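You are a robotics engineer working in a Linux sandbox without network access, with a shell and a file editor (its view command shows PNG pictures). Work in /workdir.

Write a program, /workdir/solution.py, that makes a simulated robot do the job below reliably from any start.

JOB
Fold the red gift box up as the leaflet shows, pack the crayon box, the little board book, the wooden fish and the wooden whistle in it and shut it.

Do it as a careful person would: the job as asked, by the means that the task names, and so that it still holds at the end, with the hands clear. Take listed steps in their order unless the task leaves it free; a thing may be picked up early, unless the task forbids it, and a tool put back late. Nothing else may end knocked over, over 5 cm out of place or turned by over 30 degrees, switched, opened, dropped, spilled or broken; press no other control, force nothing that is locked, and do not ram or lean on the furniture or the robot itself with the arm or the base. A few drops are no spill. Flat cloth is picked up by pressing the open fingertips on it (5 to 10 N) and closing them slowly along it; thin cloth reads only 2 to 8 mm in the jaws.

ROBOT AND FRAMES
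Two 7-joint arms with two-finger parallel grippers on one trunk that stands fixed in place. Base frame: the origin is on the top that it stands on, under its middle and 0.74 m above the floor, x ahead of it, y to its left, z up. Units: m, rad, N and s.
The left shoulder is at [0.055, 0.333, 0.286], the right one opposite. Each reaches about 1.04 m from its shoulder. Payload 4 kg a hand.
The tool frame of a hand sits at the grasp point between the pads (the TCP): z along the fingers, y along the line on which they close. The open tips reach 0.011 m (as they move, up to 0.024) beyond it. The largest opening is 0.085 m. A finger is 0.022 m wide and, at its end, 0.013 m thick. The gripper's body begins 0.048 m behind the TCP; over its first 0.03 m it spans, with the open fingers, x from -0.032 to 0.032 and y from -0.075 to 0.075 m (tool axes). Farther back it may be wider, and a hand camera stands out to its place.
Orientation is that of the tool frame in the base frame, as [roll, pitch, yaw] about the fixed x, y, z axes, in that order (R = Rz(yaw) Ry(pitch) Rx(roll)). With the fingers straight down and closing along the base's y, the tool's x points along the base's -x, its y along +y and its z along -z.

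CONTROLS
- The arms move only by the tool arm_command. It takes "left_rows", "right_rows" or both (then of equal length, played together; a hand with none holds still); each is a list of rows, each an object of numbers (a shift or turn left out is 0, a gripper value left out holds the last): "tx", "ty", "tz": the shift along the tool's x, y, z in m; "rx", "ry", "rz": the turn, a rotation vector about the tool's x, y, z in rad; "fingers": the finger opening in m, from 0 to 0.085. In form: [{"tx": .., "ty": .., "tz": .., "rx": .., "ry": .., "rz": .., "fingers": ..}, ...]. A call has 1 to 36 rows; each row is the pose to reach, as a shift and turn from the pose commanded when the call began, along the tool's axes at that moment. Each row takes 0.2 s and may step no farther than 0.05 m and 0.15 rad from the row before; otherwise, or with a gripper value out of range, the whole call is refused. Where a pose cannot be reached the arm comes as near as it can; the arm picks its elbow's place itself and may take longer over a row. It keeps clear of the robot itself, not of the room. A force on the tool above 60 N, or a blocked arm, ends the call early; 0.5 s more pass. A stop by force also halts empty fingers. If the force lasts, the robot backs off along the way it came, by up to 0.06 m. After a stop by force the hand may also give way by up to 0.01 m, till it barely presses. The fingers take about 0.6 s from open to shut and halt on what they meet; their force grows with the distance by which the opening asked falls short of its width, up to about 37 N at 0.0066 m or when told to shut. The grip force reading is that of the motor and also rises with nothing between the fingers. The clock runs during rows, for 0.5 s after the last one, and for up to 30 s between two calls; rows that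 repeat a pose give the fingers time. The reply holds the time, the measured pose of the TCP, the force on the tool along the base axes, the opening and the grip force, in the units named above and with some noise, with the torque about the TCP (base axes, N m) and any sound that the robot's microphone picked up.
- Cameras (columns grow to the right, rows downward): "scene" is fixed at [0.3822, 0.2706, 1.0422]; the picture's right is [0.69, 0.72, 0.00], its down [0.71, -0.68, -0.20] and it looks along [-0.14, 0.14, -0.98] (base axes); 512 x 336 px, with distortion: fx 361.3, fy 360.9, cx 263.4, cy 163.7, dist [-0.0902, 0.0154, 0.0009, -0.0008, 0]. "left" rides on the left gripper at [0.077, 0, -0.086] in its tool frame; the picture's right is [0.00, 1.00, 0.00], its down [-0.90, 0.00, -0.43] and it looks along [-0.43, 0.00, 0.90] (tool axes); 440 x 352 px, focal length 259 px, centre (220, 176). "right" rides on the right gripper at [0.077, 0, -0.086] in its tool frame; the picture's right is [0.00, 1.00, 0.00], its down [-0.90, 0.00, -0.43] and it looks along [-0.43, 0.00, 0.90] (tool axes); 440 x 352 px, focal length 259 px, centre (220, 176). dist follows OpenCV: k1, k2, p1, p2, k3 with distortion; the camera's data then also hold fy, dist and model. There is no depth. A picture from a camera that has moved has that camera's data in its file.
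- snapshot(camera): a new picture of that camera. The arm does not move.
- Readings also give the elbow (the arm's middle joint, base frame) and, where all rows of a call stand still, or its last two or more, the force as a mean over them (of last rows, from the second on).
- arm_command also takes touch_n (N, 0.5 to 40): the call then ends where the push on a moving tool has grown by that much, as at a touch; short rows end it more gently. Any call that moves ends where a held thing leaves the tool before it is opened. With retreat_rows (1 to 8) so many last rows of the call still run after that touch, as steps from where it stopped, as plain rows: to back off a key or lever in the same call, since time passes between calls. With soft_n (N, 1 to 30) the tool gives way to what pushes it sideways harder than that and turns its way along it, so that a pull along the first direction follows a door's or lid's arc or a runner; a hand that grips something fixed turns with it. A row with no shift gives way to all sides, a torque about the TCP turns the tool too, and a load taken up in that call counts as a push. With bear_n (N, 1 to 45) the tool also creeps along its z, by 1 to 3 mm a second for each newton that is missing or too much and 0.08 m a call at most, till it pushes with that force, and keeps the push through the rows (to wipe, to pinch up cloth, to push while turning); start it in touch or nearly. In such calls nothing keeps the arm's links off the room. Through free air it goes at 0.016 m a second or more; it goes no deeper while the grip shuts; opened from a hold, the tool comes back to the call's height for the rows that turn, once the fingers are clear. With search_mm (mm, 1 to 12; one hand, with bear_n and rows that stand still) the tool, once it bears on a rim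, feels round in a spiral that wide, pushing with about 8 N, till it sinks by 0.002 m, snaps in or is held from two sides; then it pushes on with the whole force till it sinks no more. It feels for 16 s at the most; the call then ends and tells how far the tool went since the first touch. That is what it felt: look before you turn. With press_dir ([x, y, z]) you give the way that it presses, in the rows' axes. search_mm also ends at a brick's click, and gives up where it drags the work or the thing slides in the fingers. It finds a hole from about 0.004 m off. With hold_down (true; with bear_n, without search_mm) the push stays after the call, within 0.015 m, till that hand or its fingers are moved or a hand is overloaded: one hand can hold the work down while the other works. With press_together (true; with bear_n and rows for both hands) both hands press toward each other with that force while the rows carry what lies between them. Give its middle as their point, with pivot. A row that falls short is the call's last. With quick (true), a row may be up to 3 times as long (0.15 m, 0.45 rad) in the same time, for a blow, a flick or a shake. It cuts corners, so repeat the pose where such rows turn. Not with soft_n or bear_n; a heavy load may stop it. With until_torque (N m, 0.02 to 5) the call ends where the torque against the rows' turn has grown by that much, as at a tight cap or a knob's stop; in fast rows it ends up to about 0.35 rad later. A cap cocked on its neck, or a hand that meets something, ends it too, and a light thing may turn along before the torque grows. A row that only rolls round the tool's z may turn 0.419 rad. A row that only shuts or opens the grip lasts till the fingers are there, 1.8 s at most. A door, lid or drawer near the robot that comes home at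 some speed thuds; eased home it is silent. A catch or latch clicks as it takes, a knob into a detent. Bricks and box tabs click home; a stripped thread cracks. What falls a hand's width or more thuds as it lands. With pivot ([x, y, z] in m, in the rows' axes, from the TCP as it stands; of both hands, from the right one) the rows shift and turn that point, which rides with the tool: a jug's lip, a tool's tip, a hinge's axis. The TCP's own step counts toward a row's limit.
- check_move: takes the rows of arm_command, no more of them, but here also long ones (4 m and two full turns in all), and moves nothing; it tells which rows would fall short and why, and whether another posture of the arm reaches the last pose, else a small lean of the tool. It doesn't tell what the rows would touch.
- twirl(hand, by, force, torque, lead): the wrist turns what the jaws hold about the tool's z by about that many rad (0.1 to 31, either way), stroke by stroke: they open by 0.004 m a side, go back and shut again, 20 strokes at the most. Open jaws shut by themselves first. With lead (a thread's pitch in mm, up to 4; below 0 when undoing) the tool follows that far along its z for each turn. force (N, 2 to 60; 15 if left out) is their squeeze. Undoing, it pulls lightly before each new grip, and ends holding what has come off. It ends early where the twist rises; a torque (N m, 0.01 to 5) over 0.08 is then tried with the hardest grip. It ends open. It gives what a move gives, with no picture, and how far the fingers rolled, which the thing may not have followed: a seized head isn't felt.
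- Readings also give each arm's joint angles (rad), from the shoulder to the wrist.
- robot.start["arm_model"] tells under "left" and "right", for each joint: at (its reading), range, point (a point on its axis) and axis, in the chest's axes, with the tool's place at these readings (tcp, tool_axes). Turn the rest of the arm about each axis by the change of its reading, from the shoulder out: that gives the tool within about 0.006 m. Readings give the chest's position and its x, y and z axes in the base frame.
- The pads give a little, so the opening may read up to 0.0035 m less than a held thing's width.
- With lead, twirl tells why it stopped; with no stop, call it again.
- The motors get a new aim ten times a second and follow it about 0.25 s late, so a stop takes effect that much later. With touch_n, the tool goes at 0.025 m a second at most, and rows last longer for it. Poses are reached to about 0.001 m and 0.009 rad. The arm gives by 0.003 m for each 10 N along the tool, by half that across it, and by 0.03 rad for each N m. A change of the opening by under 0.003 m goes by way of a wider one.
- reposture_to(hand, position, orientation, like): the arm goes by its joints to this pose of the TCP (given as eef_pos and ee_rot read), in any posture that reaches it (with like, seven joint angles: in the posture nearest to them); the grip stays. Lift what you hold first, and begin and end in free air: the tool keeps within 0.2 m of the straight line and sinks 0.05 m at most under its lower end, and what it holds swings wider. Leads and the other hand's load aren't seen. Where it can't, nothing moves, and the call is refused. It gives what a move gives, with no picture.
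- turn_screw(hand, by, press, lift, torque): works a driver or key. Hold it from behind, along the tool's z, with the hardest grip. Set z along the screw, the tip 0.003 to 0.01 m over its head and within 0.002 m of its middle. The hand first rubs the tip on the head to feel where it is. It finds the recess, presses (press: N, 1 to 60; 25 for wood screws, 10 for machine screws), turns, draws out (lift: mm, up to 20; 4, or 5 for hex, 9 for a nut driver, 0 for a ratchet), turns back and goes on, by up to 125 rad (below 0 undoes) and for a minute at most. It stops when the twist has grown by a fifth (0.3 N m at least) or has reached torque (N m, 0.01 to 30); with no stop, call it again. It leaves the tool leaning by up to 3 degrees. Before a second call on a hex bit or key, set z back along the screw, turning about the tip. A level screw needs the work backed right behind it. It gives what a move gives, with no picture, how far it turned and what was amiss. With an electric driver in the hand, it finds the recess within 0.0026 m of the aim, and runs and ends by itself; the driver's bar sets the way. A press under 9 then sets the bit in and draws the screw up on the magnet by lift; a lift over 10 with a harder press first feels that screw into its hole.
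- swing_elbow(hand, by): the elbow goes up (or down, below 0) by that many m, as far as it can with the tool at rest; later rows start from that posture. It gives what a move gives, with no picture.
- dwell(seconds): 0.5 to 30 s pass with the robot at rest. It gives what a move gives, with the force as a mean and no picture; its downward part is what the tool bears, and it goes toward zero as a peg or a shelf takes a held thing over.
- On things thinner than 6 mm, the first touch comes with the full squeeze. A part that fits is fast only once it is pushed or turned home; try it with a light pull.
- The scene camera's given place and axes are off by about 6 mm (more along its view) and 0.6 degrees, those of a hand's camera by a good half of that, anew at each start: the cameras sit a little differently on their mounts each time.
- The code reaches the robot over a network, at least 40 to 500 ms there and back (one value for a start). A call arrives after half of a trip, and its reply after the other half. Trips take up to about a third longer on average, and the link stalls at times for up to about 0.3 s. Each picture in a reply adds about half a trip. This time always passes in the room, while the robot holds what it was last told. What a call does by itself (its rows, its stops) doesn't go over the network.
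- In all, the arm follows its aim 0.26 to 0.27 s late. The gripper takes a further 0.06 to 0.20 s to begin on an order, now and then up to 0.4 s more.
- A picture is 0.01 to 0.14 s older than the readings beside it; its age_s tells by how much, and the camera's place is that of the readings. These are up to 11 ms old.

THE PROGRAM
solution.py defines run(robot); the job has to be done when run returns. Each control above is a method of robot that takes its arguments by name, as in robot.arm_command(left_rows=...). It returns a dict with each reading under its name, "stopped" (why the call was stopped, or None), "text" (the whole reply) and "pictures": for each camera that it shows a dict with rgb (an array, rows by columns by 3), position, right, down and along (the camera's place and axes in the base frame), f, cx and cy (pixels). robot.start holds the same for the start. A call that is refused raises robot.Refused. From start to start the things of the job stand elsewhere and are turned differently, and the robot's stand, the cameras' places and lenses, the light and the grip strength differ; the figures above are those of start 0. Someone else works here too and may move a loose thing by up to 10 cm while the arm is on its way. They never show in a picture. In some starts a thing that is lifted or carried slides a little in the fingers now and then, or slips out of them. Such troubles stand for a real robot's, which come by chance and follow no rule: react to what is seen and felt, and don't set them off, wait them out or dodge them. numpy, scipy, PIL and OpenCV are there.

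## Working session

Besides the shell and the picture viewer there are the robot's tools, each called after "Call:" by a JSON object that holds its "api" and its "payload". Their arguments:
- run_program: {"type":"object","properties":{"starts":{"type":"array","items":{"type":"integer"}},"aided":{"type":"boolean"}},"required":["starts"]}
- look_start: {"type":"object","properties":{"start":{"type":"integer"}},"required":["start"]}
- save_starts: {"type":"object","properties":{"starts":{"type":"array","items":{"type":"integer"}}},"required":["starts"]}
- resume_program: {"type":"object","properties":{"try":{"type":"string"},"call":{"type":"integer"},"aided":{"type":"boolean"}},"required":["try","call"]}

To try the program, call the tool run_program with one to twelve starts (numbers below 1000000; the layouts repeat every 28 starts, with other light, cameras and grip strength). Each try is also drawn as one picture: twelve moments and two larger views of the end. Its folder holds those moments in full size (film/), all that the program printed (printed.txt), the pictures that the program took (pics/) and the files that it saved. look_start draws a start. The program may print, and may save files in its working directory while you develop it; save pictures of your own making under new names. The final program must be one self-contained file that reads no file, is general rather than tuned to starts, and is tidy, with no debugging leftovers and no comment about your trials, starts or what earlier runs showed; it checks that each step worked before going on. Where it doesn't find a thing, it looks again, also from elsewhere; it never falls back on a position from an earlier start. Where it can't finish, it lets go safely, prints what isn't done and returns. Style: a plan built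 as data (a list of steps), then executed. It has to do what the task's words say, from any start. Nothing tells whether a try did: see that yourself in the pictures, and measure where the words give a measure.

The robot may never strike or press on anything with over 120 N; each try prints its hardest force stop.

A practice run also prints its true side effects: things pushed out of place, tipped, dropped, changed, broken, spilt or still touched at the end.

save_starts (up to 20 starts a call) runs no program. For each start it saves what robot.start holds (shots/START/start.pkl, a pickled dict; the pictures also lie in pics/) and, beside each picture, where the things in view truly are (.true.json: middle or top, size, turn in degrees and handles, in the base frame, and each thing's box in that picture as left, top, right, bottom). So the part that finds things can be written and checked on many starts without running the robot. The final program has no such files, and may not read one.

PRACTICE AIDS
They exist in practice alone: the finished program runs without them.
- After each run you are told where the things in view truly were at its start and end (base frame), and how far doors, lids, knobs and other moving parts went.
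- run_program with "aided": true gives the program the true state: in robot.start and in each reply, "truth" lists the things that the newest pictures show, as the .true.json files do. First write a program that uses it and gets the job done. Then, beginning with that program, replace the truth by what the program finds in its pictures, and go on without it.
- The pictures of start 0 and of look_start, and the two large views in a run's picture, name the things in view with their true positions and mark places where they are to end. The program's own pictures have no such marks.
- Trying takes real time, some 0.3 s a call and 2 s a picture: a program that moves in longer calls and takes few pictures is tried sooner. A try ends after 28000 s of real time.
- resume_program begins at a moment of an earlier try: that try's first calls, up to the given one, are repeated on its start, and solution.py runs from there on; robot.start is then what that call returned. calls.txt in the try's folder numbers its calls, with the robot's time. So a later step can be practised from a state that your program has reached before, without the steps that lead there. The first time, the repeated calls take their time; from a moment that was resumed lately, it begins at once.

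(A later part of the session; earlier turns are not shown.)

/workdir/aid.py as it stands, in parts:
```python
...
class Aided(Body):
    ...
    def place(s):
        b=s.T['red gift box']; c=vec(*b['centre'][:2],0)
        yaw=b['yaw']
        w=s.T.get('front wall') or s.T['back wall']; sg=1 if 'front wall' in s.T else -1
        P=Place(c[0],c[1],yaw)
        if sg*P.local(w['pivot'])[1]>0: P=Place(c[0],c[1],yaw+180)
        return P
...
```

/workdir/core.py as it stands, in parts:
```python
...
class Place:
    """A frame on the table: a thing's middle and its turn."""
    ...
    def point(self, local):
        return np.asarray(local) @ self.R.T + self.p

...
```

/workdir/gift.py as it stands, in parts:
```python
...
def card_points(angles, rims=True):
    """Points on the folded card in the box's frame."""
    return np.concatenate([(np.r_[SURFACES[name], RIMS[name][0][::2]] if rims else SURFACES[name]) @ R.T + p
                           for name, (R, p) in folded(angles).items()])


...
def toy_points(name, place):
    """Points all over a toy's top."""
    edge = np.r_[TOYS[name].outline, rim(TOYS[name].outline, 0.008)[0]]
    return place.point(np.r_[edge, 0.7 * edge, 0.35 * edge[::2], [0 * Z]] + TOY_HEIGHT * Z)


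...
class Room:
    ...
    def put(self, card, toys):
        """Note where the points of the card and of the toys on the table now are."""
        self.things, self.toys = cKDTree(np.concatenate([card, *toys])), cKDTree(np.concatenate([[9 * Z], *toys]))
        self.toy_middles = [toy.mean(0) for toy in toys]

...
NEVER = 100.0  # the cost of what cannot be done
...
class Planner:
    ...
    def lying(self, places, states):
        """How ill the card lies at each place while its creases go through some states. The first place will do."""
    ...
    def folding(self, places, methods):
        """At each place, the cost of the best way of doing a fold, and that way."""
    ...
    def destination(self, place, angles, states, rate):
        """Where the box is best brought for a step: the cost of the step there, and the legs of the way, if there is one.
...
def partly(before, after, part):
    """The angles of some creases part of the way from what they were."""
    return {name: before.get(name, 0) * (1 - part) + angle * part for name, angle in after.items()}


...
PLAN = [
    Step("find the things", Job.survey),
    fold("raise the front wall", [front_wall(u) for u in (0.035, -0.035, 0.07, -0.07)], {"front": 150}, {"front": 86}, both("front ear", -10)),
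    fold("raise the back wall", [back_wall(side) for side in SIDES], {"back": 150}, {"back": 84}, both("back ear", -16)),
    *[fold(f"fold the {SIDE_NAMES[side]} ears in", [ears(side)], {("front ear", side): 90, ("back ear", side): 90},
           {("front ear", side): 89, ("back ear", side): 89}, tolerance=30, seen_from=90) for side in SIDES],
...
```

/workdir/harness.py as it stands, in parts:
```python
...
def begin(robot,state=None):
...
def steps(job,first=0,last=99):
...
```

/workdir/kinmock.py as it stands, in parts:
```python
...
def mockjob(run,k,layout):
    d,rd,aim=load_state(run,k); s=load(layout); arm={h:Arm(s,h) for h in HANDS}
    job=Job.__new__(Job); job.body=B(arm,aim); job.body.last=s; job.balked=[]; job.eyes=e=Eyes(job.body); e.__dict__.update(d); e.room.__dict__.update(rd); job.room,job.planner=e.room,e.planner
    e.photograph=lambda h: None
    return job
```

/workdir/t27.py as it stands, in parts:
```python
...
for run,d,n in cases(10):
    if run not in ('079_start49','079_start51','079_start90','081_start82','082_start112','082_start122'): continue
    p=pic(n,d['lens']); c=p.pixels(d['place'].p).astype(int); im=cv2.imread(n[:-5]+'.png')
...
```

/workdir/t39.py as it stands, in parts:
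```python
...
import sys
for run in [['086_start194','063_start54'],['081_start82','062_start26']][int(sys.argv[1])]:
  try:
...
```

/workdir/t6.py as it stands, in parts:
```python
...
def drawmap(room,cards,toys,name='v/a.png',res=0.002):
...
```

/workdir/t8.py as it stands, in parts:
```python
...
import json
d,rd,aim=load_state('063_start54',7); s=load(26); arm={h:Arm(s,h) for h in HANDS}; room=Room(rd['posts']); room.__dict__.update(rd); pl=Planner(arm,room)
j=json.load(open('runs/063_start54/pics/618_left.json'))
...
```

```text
Could not pack the crayon box: the left hand was stopped: stopped in row 14 (left hand): the held thing left the tool; the commanded pose is now the measured one
Could not pack the board book: the board book lies out of the hands' reach
Could not pack the board book: the board book lies out of the hands' reach
The box is folded, packed and shut.

start 200: the program ran to its end; ended at 1939 s after 628 calls; force stops 0; side effects: none; picture: runs/087_start200/film.png
truly, at the start (base frame, m): red gift box middle [0.275, 0.271, 0.002], turned 87.0 degrees; crayon box middle [0.042, 0.556, 0.009], turned 80.0 degrees; red gift box inside top [0.271, 0.271, 0.003], turned 87.0 degrees; little board book middle [0.276, 0.573, 0.009], turned -128.0 degrees; wooden fish middle [0.079, 0.684, 0.009], turned 48.0 degrees; wooden whistle middle [0.267, 0.673, 0.009], turned 90.0 degrees; red gift box left front ear middle [0.355, 0.145, 0.002], turned to -0.0 degrees (shut 90.0, open 0.0); red gift box left inner wall middle [0.264, 0.078, 0.002], turned to 0.0 degrees (shut 90.0, open 0.0); red gift box left wall top middle [0.266, 0.11, 0.002], turned to 0.0 degrees (shut 90.0, open 0.0); red gift box left outer wall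 middle [0.268, 0.143, 0.002], turned to -0.0 degrees (shut 90.0, open 0.0); red gift box front wall middle [0.363, 0.266, 0.002], turned to 0.0 degrees (shut 90.0, open 0.0); red gift box left back ear middle [0.181, 0.155, 0.002], turned to 0.0 degrees (shut 90.0, open 0.0); red gift box back wall middle [0.186, 0.276, 0.002], turned to -0.0 degrees (shut 90.0, open 0.0); red gift box left lid wing middle [0.092, 0.172, 0.002], turned to 0.0 degrees (shut 90.0, open 0.0); red gift box right front ear middle [0.369, 0.387, 0.002], turned to -0.0 degrees (shut 90.0, open 0.0)
truly, at the end (base frame, m): red gift box right wall top middle [0.285, -0.028, 0.061], turned to 81.1 degrees (shut 90.0, open 0.0); red gift box left wall top middle [0.244, 0.158, 0.061], turned to 82.7 degrees (shut 90.0, open 0.0); red gift box right lid wing middle [0.284, -0.02, 0.036], turned to 89.9 degrees (shut 90.0, open 0.0); red gift box right inner wall middle [0.285, -0.025, 0.033], turned to 98.1 degrees (shut 90.0, open 0.0); red gift box right outer wall middle [0.286, -0.032, 0.031], turned to 89.6 degrees (shut 90.0, open 0.0); red gift box lid middle [0.265, 0.065, 0.058], turned to 91.0 degrees (shut 90.0, open 0.0); red gift box left lid wing middle [0.246, 0.148, 0.037], turned to 94.8 degrees (shut 90.0, open 0.0); red gift box left inner wall middle [0.245, 0.154, 0.032], turned to 96.5 degrees (shut 90.0, open 0.0); red gift box left outer wall middle [0.243, 0.161, 0.031], turned to 89.6 degrees (shut 90.0, open 0.0); red gift box back wall middle [0.322, 0.077, 0.031], turned to 91.3 degrees (shut 90.0, open 0.0); red gift box front wall middle [0.207, 0.052, 0.031], turned to 89.1 degrees (shut 90.0, open 0.0); pillar middle [0.175, -0.365, 0.083], turned 90.0 degrees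; small candle middle [0.235, -0.355, 0.036], turned 90.0 degrees; small candle middle [0.235, -0.405, 0.036], turned 90.0 degrees; spindle middle [0.176, -0.432, 0.094], turned 90.0 degrees
truly, parts that move: red gift box left front ear turns from 90 (shut) to 0 (open) degrees: -0 at the start, -20.4 to 151.2 on the way, 89.5 at the end; red gift box left inner wall turns from 90 (shut) to 0 (open) degrees: 0 at the start, 0 to 108.3 on the way, 96.5 at the end; red gift box left wall top turns from 90 (shut) to 0 (open) degrees: 0 at the start, 0 to 92.7 on the way, 82.7 at the end; red gift box left outer wall turns from 90 (shut) to 0 (open) degrees: -0 at the start, -0 to 90.4 on the way, 89.6 at the end; red gift box front wall turns from 90 (shut) to 0 (open) degrees: 0 at the start, 0 to 145.2 on the way, 89.1 at the end; red gift box left back ear turns from 90 (shut) to 0 (open) degrees: 0 at the start, -27.8 to 150.2 on the way, 89.5 at the end; red gift box back wall turns from 90 (shut) to 0 (open) degrees: -0 at the start, -0 to 148 on the way, 91.3 at the end; red gift box left lid wing turns from 90 (shut) to 0 (open) degrees: 0 at the start, -0.1 to 159.8 on the way, 94.8 at the end
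Could not pack the crayon box: the left hand was stopped: stopped in row 5 (left hand): the held thing left the tool; the commanded pose is now the measured one
The box is folded, packed and shut.

start 203: the program ran to its end; ended at 1949 s after 656 calls; force stops 0; side effects: none; picture: runs/087_start203/film.png
truly, at the start (base frame, m): red gift box middle [0.233, -0.23, 0.002], turned 101.0 degrees; crayon box middle [0.254, 0.158, 0.009], turned -62.0 degrees; red gift box inside top [0.229, -0.231, 0.003], turned 101.0 degrees; little board book middle [0.148, 0.159, 0.009], turned 161.0 degrees; wooden fish middle [0.158, 0.286, 0.009], turned -23.0 degrees; wooden whistle middle [0.001, 0.11, 0.009], turned 177.0 degrees; red gift box front wall middle [0.319, -0.214, 0.002], turned to 0.0 degrees (shut 90.0, open 0.0); red gift box right front ear middle [0.296, -0.095, 0.002], turned to -0.0 degrees (shut 90.0, open 0.0); red gift box left front ear middle [0.341, -0.333, 0.002], turned to -0.0 degrees (shut 90.0, open 0.0); red gift box right outer wall middle [0.209, -0.105, 0.002], turned to -0.0 degrees (shut 90.0, open 0.0); red gift box right wall top middle [0.202, -0.072, 0.002], turned to 0.0 degrees (shut 90.0, open 0.0); red gift box left outer wall middle [0.257, -0.356, 0.002], turned to -0.0 degrees (shut 90.0, open 0.0); red gift box right inner wall middle [0.196, -0.041, 0.002], turned to 0.0 degrees (shut 90.0, open 0.0); red gift box left wall top middle [0.263, -0.388, 0.002], turned to 0.0 degrees (shut 90.0, open 0.0); red gift box back wall middle [0.146, -0.247, 0.002], turned to -0.0 degrees (shut 90.0, open 0.0); red gift box left inner wall middle [0.269, -0.42, 0.002], turned to 0.0 degrees (shut 90.0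, open 0.0)
truly, at the end (base frame, m): red gift box left wall top middle [0.29, -0.022, 0.061], turned to 82.2 degrees (shut 90.0, open 0.0); red gift box right wall top middle [0.232, -0.203, 0.061], turned to 82.6 degrees (shut 90.0, open 0.0); red gift box left lid wing middle [0.287, -0.032, 0.037], turned to 96.3 degrees (shut 90.0, open 0.0); red gift box left inner wall middle [0.289, -0.025, 0.032], turned to 97.0 degrees (shut 90.0, open 0.0); red gift box left outer wall middle [0.291, -0.018, 0.031], turned to 89.6 degrees (shut 90.0, open 0.0); red gift box lid middle [0.262, -0.112, 0.058], turned to 91.0 degrees (shut 90.0, open 0.0); red gift box right lid wing middle [0.235, -0.194, 0.037], turned to 94.6 degrees (shut 90.0, open 0.0); red gift box right inner wall middle [0.234, -0.199, 0.032], turned to 96.6 degrees (shut 90.0, open 0.0); red gift box right outer wall middle [0.231, -0.206, 0.031], turned to 89.6 degrees (shut 90.0, open 0.0); red gift box front wall middle [0.205, -0.094, 0.031], turned to 89.1 degrees (shut 90.0, open 0.0); red gift box back wall middle [0.317, -0.13, 0.031], turned to 91.3 degrees (shut 90.0, open 0.0)
truly, parts that move: red gift box front wall turns from 90 (shut) to 0 (open) degrees: 0 at the start, 0 to 143.3 on the way, 89.1 at the end; red gift box right front ear turns from 90 (shut) to 0 (open) degrees: -0 at the start, -8.2 to 152.2 on the way, 89.5 at the end; red gift box left front ear turns from 90 (shut) to 0 (open) degrees: -0 at the start, -19.8 to 151.3 on the way, 89.5 at the end; red gift box right outer wall turns from 90 (shut) to 0 (open) degrees: -0 at the start, -0.6 to 90.4 on the way, 89.6 at the end; red gift box right wall top turns from 90 (shut) to 0 (open) degrees: 0 at the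 start, -0.5 to 94.6 on the way, 82.6 at the end; red gift box left outer wall turns from 90 (shut) to 0 (open) degrees: -0 at the start, -0.1 to 90.4 on the way, 89.6 at the end; red gift box right inner wall turns from 90 (shut) to 0 (open) degrees: 0 at the start, 0 to 98.4 on the way, 96.6 at the end; red gift box left wall top turns from 90 (shut) to 0 (open) degrees: 0 at the start, 0 to 92.9 on the way, 82.2 at the end
The box is folded, packed and shut.

start 204: the program ran to its end; ended at 2001 s after 705 calls; force stops 0; side effects: none; picture: runs/087_start204/film.png
truly, at the start (base frame, m): red gift box middle [0.25, 0.284, 0.002], turned 116.0 degrees; crayon box middle [0.247, 0.596, 0.009], turned 143.0 degrees; red gift box inside top [0.247, 0.282, 0.003], turned 116.0 degrees; little board book middle [0.01, 0.637, 0.009], turned -54.0 degrees; wooden fish middle [0.219, 0.757, 0.009], turned -160.0 degrees; wooden whistle middle [-0.002, 0.745, 0.009], turned -36.0 degrees; red gift box right front ear middle [0.275, 0.431, 0.002], turned to -0.0 degrees (shut 90.0, open 0.0); red gift box left inner wall middle [0.335, 0.11, 0.002], turned to 0.0 degrees (shut 90.0, open 0.0); red gift box left wall top middle [0.321, 0.139, 0.002], turned to 0.0 degrees (shut 90.0, open 0.0); red gift box left outer wall middle [0.307, 0.169, 0.002], turned to -0.0 degrees (shut 90.0, open 0.0); red gift box front wall middle [0.329, 0.323, 0.002], turned to 0.0 degrees (shut 90.0, open 0.0); red gift box left front ear middle [0.382, 0.214, 0.002], turned to -0.0 degrees (shut 90.0, open 0.0); red gift box left back ear middle [0.225, 0.137, 0.002], turned to 0.0 degrees (shut 90.0, open 0.0); red gift box right wall top middle [0.179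, 0.428, 0.002], turned to 0.0 degrees (shut 90.0, open 0.0); red gift box right outer wall middle [0.194, 0.399, 0.002], turned to -0.0 degrees (shut 90.0, open 0.0); red gift box right inner wall middle [0.165, 0.457, 0.002], turned to 0.0 degrees (shut 90.0, open 0.0)
truly, at the end (base frame, m): red gift box right wall top middle [0.276, -0.031, 0.061], turned to 82.0 degrees (shut 90.0, open 0.0); red gift box left wall top middle [0.242, 0.157, 0.061], turned to 81.1 degrees (shut 90.0, open 0.0); red gift box right lid wing middle [0.274, -0.021, 0.036], turned to 93.8 degrees (shut 90.0, open 0.0); red gift box right inner wall middle [0.275, -0.027, 0.032], turned to 97.3 degrees (shut 90.0, open 0.0); red gift box right outer wall middle [0.277, -0.034, 0.031], turned to 89.6 degrees (shut 90.0, open 0.0); red gift box lid middle [0.259, 0.063, 0.058], turned to 91.0 degrees (shut 90.0, open 0.0); red gift box left lid wing middle [0.244, 0.148, 0.036], turned to 92.6 degrees (shut 90.0, open 0.0); red gift box left inner wall middle [0.243, 0.153, 0.033], turned to 98.1 degrees (shut 90.0, open 0.0); red gift box left outer wall middle [0.242, 0.16, 0.031], turned to 89.6 degrees (shut 90.0, open 0.0); red gift box back wall middle [0.317, 0.073, 0.031], turned to 91.3 degrees (shut 90.0, open 0.0); red gift box front wall middle [0.201, 0.052, 0.031], turned to 89.1 degrees (shut 90.0, open 0.0); red gift box tuck flap middle [0.204, 0.053, 0.03], turned to 88.6 degrees (shut 90.0, open 0.0); small candle middle [0.235, -0.355, 0.036], turned 90.0 degrees; small candle middle [0.235, -0.405, 0.036], turned 90.0 degrees
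truly, parts that move: red gift box right front ear turns from 90 (shut) to 0 (open) degrees: -0 at the start, -24.5 to 150.5 on the way, 89.5 at the end; red gift box left inner wall turns from 90 (shut) to 0 (open) degrees: 0 at the start, 0 to 109.3 on the way, 98.1 at the end; red gift box left wall top turns from 90 (shut) to 0 (open) degrees: 0 at the start, 0 to 93.5 on the way, 81.1 at the end; red gift box left outer wall turns from 90 (shut) to 0 (open) degrees: -0 at the start, -0 to 90.4 on the way, 89.6 at the end; red gift box front wall turns from 90 (shut) to 0 (open) degrees: 0 at the start, 0 to 145.1 on the way, 89.1 at the end; red gift box left front ear turns from 90 (shut) to 0 (open) degrees: -0 at the start, -24.5 to 150.4 on the way, 89.5 at the end; red gift box left back ear turns from 90 (shut) to 0 (open) degrees: 0 at the start, -27.8 to 149.9 on the way, 89.5 at the end; red gift box right wall top turns from 90 (shut) to 0 (open) degrees: 0 at the start, -0.5 to 91.5 on the way, 82 at the end
Could not roll the left wall over its ears and lock it: the card did not lock
The box is folded, packed and shut.

start 206: the program ran to its end; ended at 1964 s after 681 calls; force stops 0; side effects: none; picture: runs/087_start206/film.png
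truly, at the start (base frame, m): red gift box middle [0.215, 0.261, 0.002], turned 79.0 degrees; crayon box middle [0.273, 0.655, 0.009], turned 29.0 degrees; red gift box inside top [0.211, 0.262, 0.003], turned 79.0 degrees; little board book middle [0.011, 0.487, 0.009], turned 100.0 degrees; wooden fish middle [0.174, 0.683, 0.009], turned 18.0 degrees; wooden whistle middle [0.114, 0.566, 0.009], turned 74.0 degrees; red gift box left front ear middle [0.278, 0.125, 0.002], turned to -0.0 degrees (shut 90.0, open 0.0); red gift box left inner wall middle [0.178, 0.071, 0.002], turned to 0.0 degrees (shut 90.0, open 0.0); red gift box left wall top middle [0.185, 0.103, 0.002], turned to 0.0 degrees (shut 90.0, open 0.0); red gift box left outer wall middle [0.191, 0.135, 0.002], turned to -0.0 degrees (shut 90.0, open 0.0); red gift box front wall middle [0.301, 0.244, 0.002], turned to 0.0 degrees (shut 90.0, open 0.0); red gift box right lid wing middle [0.062, 0.401, 0.002], turned to 0.0 degrees (shut 90.0, open 0.0); red gift box right inner wall middle [0.251, 0.451, 0.002], turned to 0.0 degrees (shut 90.0, open 0.0); red gift box right back ear middle [0.152, 0.396, 0.002], turned to 0.0 degrees (shut 90.0, open 0.0); red gift box left back ear middle [0.106, 0.158, 0.002], turned to 0.0 degrees (shut 90.0, open 0.0); red gift box right wall top middle [0.245, 0.419, 0.002], turned to 0.0 degrees (shut 90.0, open 0.0)
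truly, at the end (base frame, m): red gift box right wall top middle [0.259, -0.04, 0.061], turned to 81.5 degrees (shut 90.0, open 0.0); red gift box left wall top middle [0.23, 0.148, 0.061], turned to 80.9 degrees (shut 90.0, open 0.0); red gift box right lid wing middle [0.258, -0.031, 0.036], turned to 92.5 degrees (shut 90.0, open 0.0); red gift box right inner wall middle [0.259, -0.036, 0.033], turned to 97.8 degrees (shut 90.0, open 0.0); red gift box right outer wall middle [0.26, -0.043, 0.031], turned to 89.6 degrees (shut 90.0, open 0.0); red gift box lid middle [0.245, 0.054, 0.058], turned to 91.0 degrees (shut 90.0, open 0.0); red gift box left lid wing middle [0.231, 0.139, 0.036], turned to 93.1 degrees (shut 90.0, open 0.0); red gift box left inner wall middle [0.23, 0.144, 0.033], turned to 98.4 degrees (shut 90.0, open 0.0); red gift box left outer wall middle [0.229, 0.151, 0.031], turned to 89.6 degrees (shut 90.0, open 0.0); red gift box back wall middle [0.302, 0.063, 0.031], turned to 91.3 degrees (shut 90.0, open 0.0); red gift box front wall middle [0.186, 0.045, 0.031], turned to 89.1 degrees (shut 90.0, open 0.0); small candle middle [0.185, -0.405, 0.036], turned 90.0 degrees
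truly, parts that move: red gift box left front ear turns from 90 (shut) to 0 (open) degrees: -0 at the start, -21.4 to 150.1 on the way, 89.5 at the end; red gift box left inner wall turns from 90 (shut) to 0 (open) degrees: 0 at the start, 0 to 107.7 on the way, 98.4 at the end; red gift box left wall top turns from 90 (shut) to 0 (open) degrees: 0 at the start, -0.4 to 92.5 on the way, 80.9 at the end; red gift box left outer wall turns from 90 (shut) to 0 (open) degrees: -0 at the start, -1.3 to 90.4 on the way, 89.6 at the end; red gift box front wall turns from 90 (shut) to 0 (open) degrees: 0 at the start, 0 to 143.9 on the way, 89.1 at the end; red gift box right lid wing turns from 90 (shut) to 0 (open) degrees: 0 at the start, 0 to 156.3 on the way, 92.5 at the end; red gift box right inner wall turns from 90 (shut) to 0 (open) degrees: 0 at the start, 0 to 109 on the way, 97.8 at the end; red gift box right back ear turns from 90 (shut) to 0 (open) degrees: 0 at the start, -27.8 to 148.5 on the way, 89.5 at the end
The box is folded, packed and shut.

start 210: the program ran to its end; ended at 1894 s after 651 calls; force stops 0; side effects: none; picture: runs/087_start210/film.png
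truly, at the start (base frame, m): red gift box middle [0.156, -0.137, 0.002], turned -117.0 degrees; crayon box middle [0.015, 0.178, 0.009], turned -2.0 degrees; red gift box inside top [0.159, -0.139, 0.003], turned -117.0 degrees; little board book middle [0.301, 0.404, 0.009], turned -129.0 degrees; wooden fish middle [0.144, 0.236, 0.009], turned 68.0 degrees; red gift box left back ear middle [0.289, -0.07, 0.002], turned to 0.0 degrees (shut 90.0, open 0.0); red gift box left inner wall middle [0.245, 0.034, 0.002], turned to 0.0 degrees (shut 90.0, open 0.0); red gift box left lid wing middle [0.363, -0.122, 0.002], turned to 0.0 degrees (shut 90.0, open 0.0); red gift box left wall top middle [0.23, 0.005, 0.002], turned to 0.0 degrees (shut 90.0, open 0.0); red gift box left outer wall middle [0.215, -0.024, 0.002], turned to -0.0 degrees (shut 90.0, open 0.0); red gift box back wall middle [0.234, -0.178, 0.002], turned to -0.0 degrees (shut 90.0, open 0.0); red gift box left front ear middle [0.134, 0.01, 0.002], turned to -0.0 degrees (shut 90.0, open 0.0); red gift box lid middle [0.311, -0.218, 0.002], turned to -0.0 degrees (shut 90.0, open 0.0); red gift box tuck flap middle [0.385, -0.257, 0.002], turned to -0.0 degrees (shut 90.0, open 0.0); red gift box front wall middle [0.077, -0.097, 0.002], turned to 0.0 degrees (shut 90.0, open 0.0); red gift box right lid wing middle [0.262, -0.315, 0.002], turned to 0.0 degrees (shut 90.0, open 0.0)
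truly, at the end (base frame, m): red gift box right wall top middle [0.282, 0.018, 0.061], turned to 81.7 degrees (shut 90.0, open 0.0); red gift box left wall top middle [0.218, 0.197, 0.061], turned to 81.2 degrees (shut 90.0, open 0.0); red gift box right lid wing middle [0.279, 0.026, 0.037], turned to 91.3 degrees (shut 90.0, open 0.0); red gift box right inner wall middle [0.281, 0.021, 0.033], turned to 97.5 degrees (shut 90.0, open 0.0); red gift box right outer wall middle [0.283, 0.014, 0.031], turned to 89.6 degrees (shut 90.0, open 0.0); red gift box lid middle [0.25, 0.107, 0.058], turned to 90.8 degrees (shut 90.0, open 0.0); red gift box left lid wing middle [0.221, 0.187, 0.037], turned to 95.2 degrees (shut 90.0, open 0.0); red gift box left inner wall middle [0.219, 0.193, 0.033], turned to 98.0 degrees (shut 90.0, open 0.0); red gift box left outer wall middle [0.217, 0.2, 0.031], turned to 89.6 degrees (shut 90.0, open 0.0); red gift box back wall middle [0.305, 0.127, 0.031], turned to 91.3 degrees (shut 90.0, open 0.0); red gift box front wall middle [0.194, 0.087, 0.031], turned to 89.1 degrees (shut 90.0, open 0.0)
truly, parts that move: red gift box left back ear turns from 90 (shut) to 0 (open) degrees: 0 at the start, -27.8 to 146.9 on the way, 89.5 at the end; red gift box left inner wall turns from 90 (shut) to 0 (open) degrees: 0 at the start, 0 to 108.6 on the way, 98 at the end; red gift box left lid wing turns from 90 (shut) to 0 (open) degrees: 0 at the start, 0 to 160.6 on the way, 95.2 at the end; red gift box left wall top turns from 90 (shut) to 0 (open) degrees: 0 at the start, -0.7 to 90.6 on the way, 81.2 at the end; red gift box left outer wall turns from 90 (shut) to 0 (open) degrees: -0 at the start, -0.8 to 90.4 on the way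, 89.6 at the end; red gift box back wall turns from 90 (shut) to 0 (open) degrees: -0 at the start, -0 to 148 on the way, 91.3 at the end; red gift box left front ear turns from 90 (shut) to 0 (open) degrees: -0 at the start, -18.3 to 151.1 on the way, 89.5 at the end; red gift box lid turns from 90 (shut) to 0 (open) degrees: -0 at the start, -3.2 to 90.8 on the way, 90.8 at the end
The box is folded, packed and shut.

start 214: the program ran to its end; ended at 2018 s after 644 calls; force stops 0; side effects: none; picture: runs/087_start214/film.png
truly, at the start (base frame, m): red gift box middle [0.238, -0.1, 0.002], turned 74.0 degrees; crayon box middle [0.268, 0.257, 0.009], turned 114.0 degrees; red gift box inside top [0.234, -0.099, 0.003], turned 74.0 degrees; little board book middle [0.047, 0.125, 0.009], turned -1.0 degrees; wooden fish middle [0.129, 0.229, 0.009], turned 32.0 degrees; red gift box right front ear middle [0.355, -0.008, 0.002], turned to -0.0 degrees (shut 90.0, open 0.0); red gift box right inner wall middle [0.292, 0.085, 0.002], turned to 0.0 degrees (shut 90.0, open 0.0); red gift box right wall top middle [0.283, 0.054, 0.002], turned to 0.0 degrees (shut 90.0, open 0.0); red gift box right outer wall middle [0.274, 0.023, 0.002], turned to -0.0 degrees (shut 90.0, open 0.0); red gift box front wall middle [0.322, -0.125, 0.002], turned to 0.0 degrees (shut 90.0, open 0.0); red gift box right back ear middle [0.188, 0.041, 0.002], turned to 0.0 degrees (shut 90.0, open 0.0); red gift box back wall middle [0.152, -0.075, 0.002], turned to -0.0 degrees (shut 90.0, open 0.0)
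truly, at the end (base frame, m): red gift box left wall top middle [0.265, 0.035, 0.061], turned to 81.9 degrees (shut 90.0, open 0.0); red gift box right wall top middle [0.237, -0.153, 0.061], turned to 81.9 degrees (shut 90.0, open 0.0); red gift box left lid wing middle [0.264, 0.027, 0.037], turned to 89.0 degrees (shut 90.0, open 0.0); red gift box left inner wall middle [0.265, 0.031, 0.032], turned to 97.3 degrees (shut 90.0, open 0.0); red gift box left outer wall middle [0.266, 0.038, 0.031], turned to 89.6 degrees (shut 90.0, open 0.0); red gift box lid middle [0.251, -0.059, 0.059], turned to 90.4 degrees (shut 90.0, open 0.0); red gift box right lid wing middle [0.238, -0.143, 0.037], turned to 96.5 degrees (shut 90.0, open 0.0); red gift box right inner wall middle [0.238, -0.149, 0.032], turned to 97.3 degrees (shut 90.0, open 0.0); red gift box right outer wall middle [0.236, -0.156, 0.031], turned to 89.6 degrees (shut 90.0, open 0.0); red gift box back wall middle [0.309, -0.068, 0.031], turned to 91.3 degrees (shut 90.0, open 0.0); red gift box front wall middle [0.192, -0.05, 0.031], turned to 89.0 degrees (shut 90.0, open 0.0)
truly, parts that move: red gift box right front ear turns from 90 (shut) to 0 (open) degrees: -0 at the start, -23.2 to 152 on the way, 89.5 at the end; red gift box right inner wall turns from 90 (shut) to 0 (open) degrees: 0 at the start, 0 to 108.4 on the way, 97.3 at the end; red gift box right wall top turns from 90 (shut) to 0 (open) degrees: 0 at the start, -0.5 to 89.9 on the way, 81.9 at the end; red gift box right outer wall turns from 90 (shut) to 0 (open) degrees: -0 at the start, -0.7 to 90.4 on the way, 89.6 at the end; red gift box front wall turns from 90 (shut) to 0 (open) degrees: 0 at the start, 0 to 144.6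 on the way, 89 at the end; red gift box right back ear turns from 90 (shut) to 0 (open) degrees: 0 at the start, -26.4 to 150.7 on the way, 89.5 at the end; red gift box back wall turns from 90 (shut) to 0 (open) degrees: -0 at the start, -0 to 147 on the way, 91.3 at the end; red gift box left front ear turns from 90 (shut) to 0 (open) degrees: -0 at the start, -10.4 to 151.3 on the way, 89.5 at the end
The box is folded, packed and shut.

start 222: the program ran to its end; ended at 601 s after 149 calls; force stops 0; side effects: none; picture: runs/087_start222/film.png
truly, at the start (base frame, m): red gift box middle [0.162, 0.135, 0.002], turned 28.0 degrees; crayon box middle [0.026, -0.121, 0.009], turned 143.0 degrees; red gift box inside top [0.16, 0.139, 0.003], turned 28.0 degrees; little board book middle [0.229, -0.079, 0.009], turned 5.0 degrees; wooden fish middle [0.287, -0.307, 0.009], turned -19.0 degrees; wooden whistle middle [0.323, -0.016, 0.009], turned -135.0 degrees; gift box leaflet middle [0.492, 0.083, 0.133], turned -90.0 degrees; red gift box right inner wall middle [0.333, 0.225, 0.002], turned to 0.0 degrees (shut 90.0, open 0.0); red gift box right wall top middle [0.304, 0.21, 0.002], turned to 0.0 degrees (shut 90.0, open 0.0); red gift box right front ear middle [0.309, 0.114, 0.002], turned to -0.0 degrees (shut 90.0, open 0.0); red gift box right outer wall middle [0.275, 0.195, 0.002], turned to -0.0 degrees (shut 90.0, open 0.0); red gift box right back ear middle [0.228, 0.269, 0.002], turned to 0.0 degrees (shut 90.0, open 0.0); red gift box front wall middle [0.203, 0.057, 0.002], turned to 0.0 degrees (shut 90.0, open 0.0); red gift box right lid wing middle [0.176, 0.342, 0.002], turned to 0.0 degrees (shut 90.0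, open 0.0); red gift box back wall middle [0.12, 0.214, 0.002], turned to -0.0 degrees (shut 90.0, open 0.0)
truly, at the end (base frame, m): red gift box middle [0.173, 0.239, 0.002], turned 33.0 degrees; crayon box middle [0.026, -0.121, 0.009], turned 143.0 degrees; red gift box inside top [0.171, 0.242, 0.003], turned 33.0 degrees; little board book middle [0.229, -0.079, 0.009], turned 5.0 degrees; wooden fish middle [0.287, -0.307, 0.009], turned -19.0 degrees; wooden whistle middle [0.323, -0.016, 0.009], turned -135.0 degrees; red gift box left inner wall middle [0.012, 0.133, 0.002], turned to -0.0 degrees (shut 90.0, open 0.0); red gift box left front ear middle [0.108, 0.118, 0.029], turned to -9.6 degrees (shut 90.0, open 0.0); red gift box left wall top middle [0.039, 0.151, 0.002], turned to -0.0 degrees (shut 90.0, open 0.0); red gift box left outer wall middle [0.066, 0.169, 0.002], turned to 0.0 degrees (shut 90.0, open 0.0); red gift box left back ear middle [0.024, 0.246, 0.002], turned to 0.0 degrees (shut 90.0, open 0.0); red gift box left lid wing middle [-0.015, 0.327, 0.002], turned to 0.3 degrees (shut 90.0, open 0.0); red gift box front wall middle [0.206, 0.188, 0.031], turned to 86.0 degrees (shut 90.0, open 0.0); red gift box back wall middle [0.124, 0.313, 0.002], turned to -0.0 degrees (shut 90.0, open 0.0); gift box leaflet middle [0.492, 0.083, 0.133], turned -90.0 degrees
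truly, parts that move: red gift box right inner wall turns from 90 (shut) to 0 (open) degrees: 0 at the start, 0 to 0 on the way, 0 at the end; red gift box right wall top turns from 90 (shut) to 0 (open) degrees: 0 at the start, 0 to 0 on the way, 0 at the end; red gift box right front ear turns from 90 (shut) to 0 (open) degrees: -0 at the start, -22.1 to -0 on the way, -9.6 at the end; red gift box right outer wall turns from 90 (shut) to 0 (open) degrees: -0 at the start, -0 to 0.1 on the way, 0.1 at the end; red gift box right back ear turns from 90 (shut) to 0 (open) degrees: 0 at the start, 0 to 0.3 on the way, 0.3 at the end; red gift box front wall turns from 90 (shut) to 0 (open) degrees: 0 at the start, 0 to 144.2 on the way, 86 at the end; red gift box right lid wing turns from 90 (shut) to 0 (open) degrees: 0 at the start, 0 to 0.3 on the way, 0.3 at the end; red gift box back wall turns from 90 (shut) to 0 (open) degrees: -0 at the start, -0 to -0 on the way, -0 at the end
Could not raise the back wall: no place for the box suits the arms
Could not raise the back wall: no place for the box suits the arms
Could not raise the back wall: no place for the box suits the arms
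Could not raise the back wall: no place for the box suits the arms
Could not raise the back wall: no place for the box suits the arms
Could not raise the back wall: no place for the box suits the arms
Not done: raise the back wall; fold the right ears in; fold the left ears in; roll the right wall over its ears and lock it; roll the left wall over its ears and lock it; stand the lid upright; pack the crayon box; pack the board book; pack the wooden fish; pack the wooden whistle; draw the toys out of the way of the lid's flaps; fold the lid's right wing; fold the lid's left wing; fold the tuck flap; shut the lid
```

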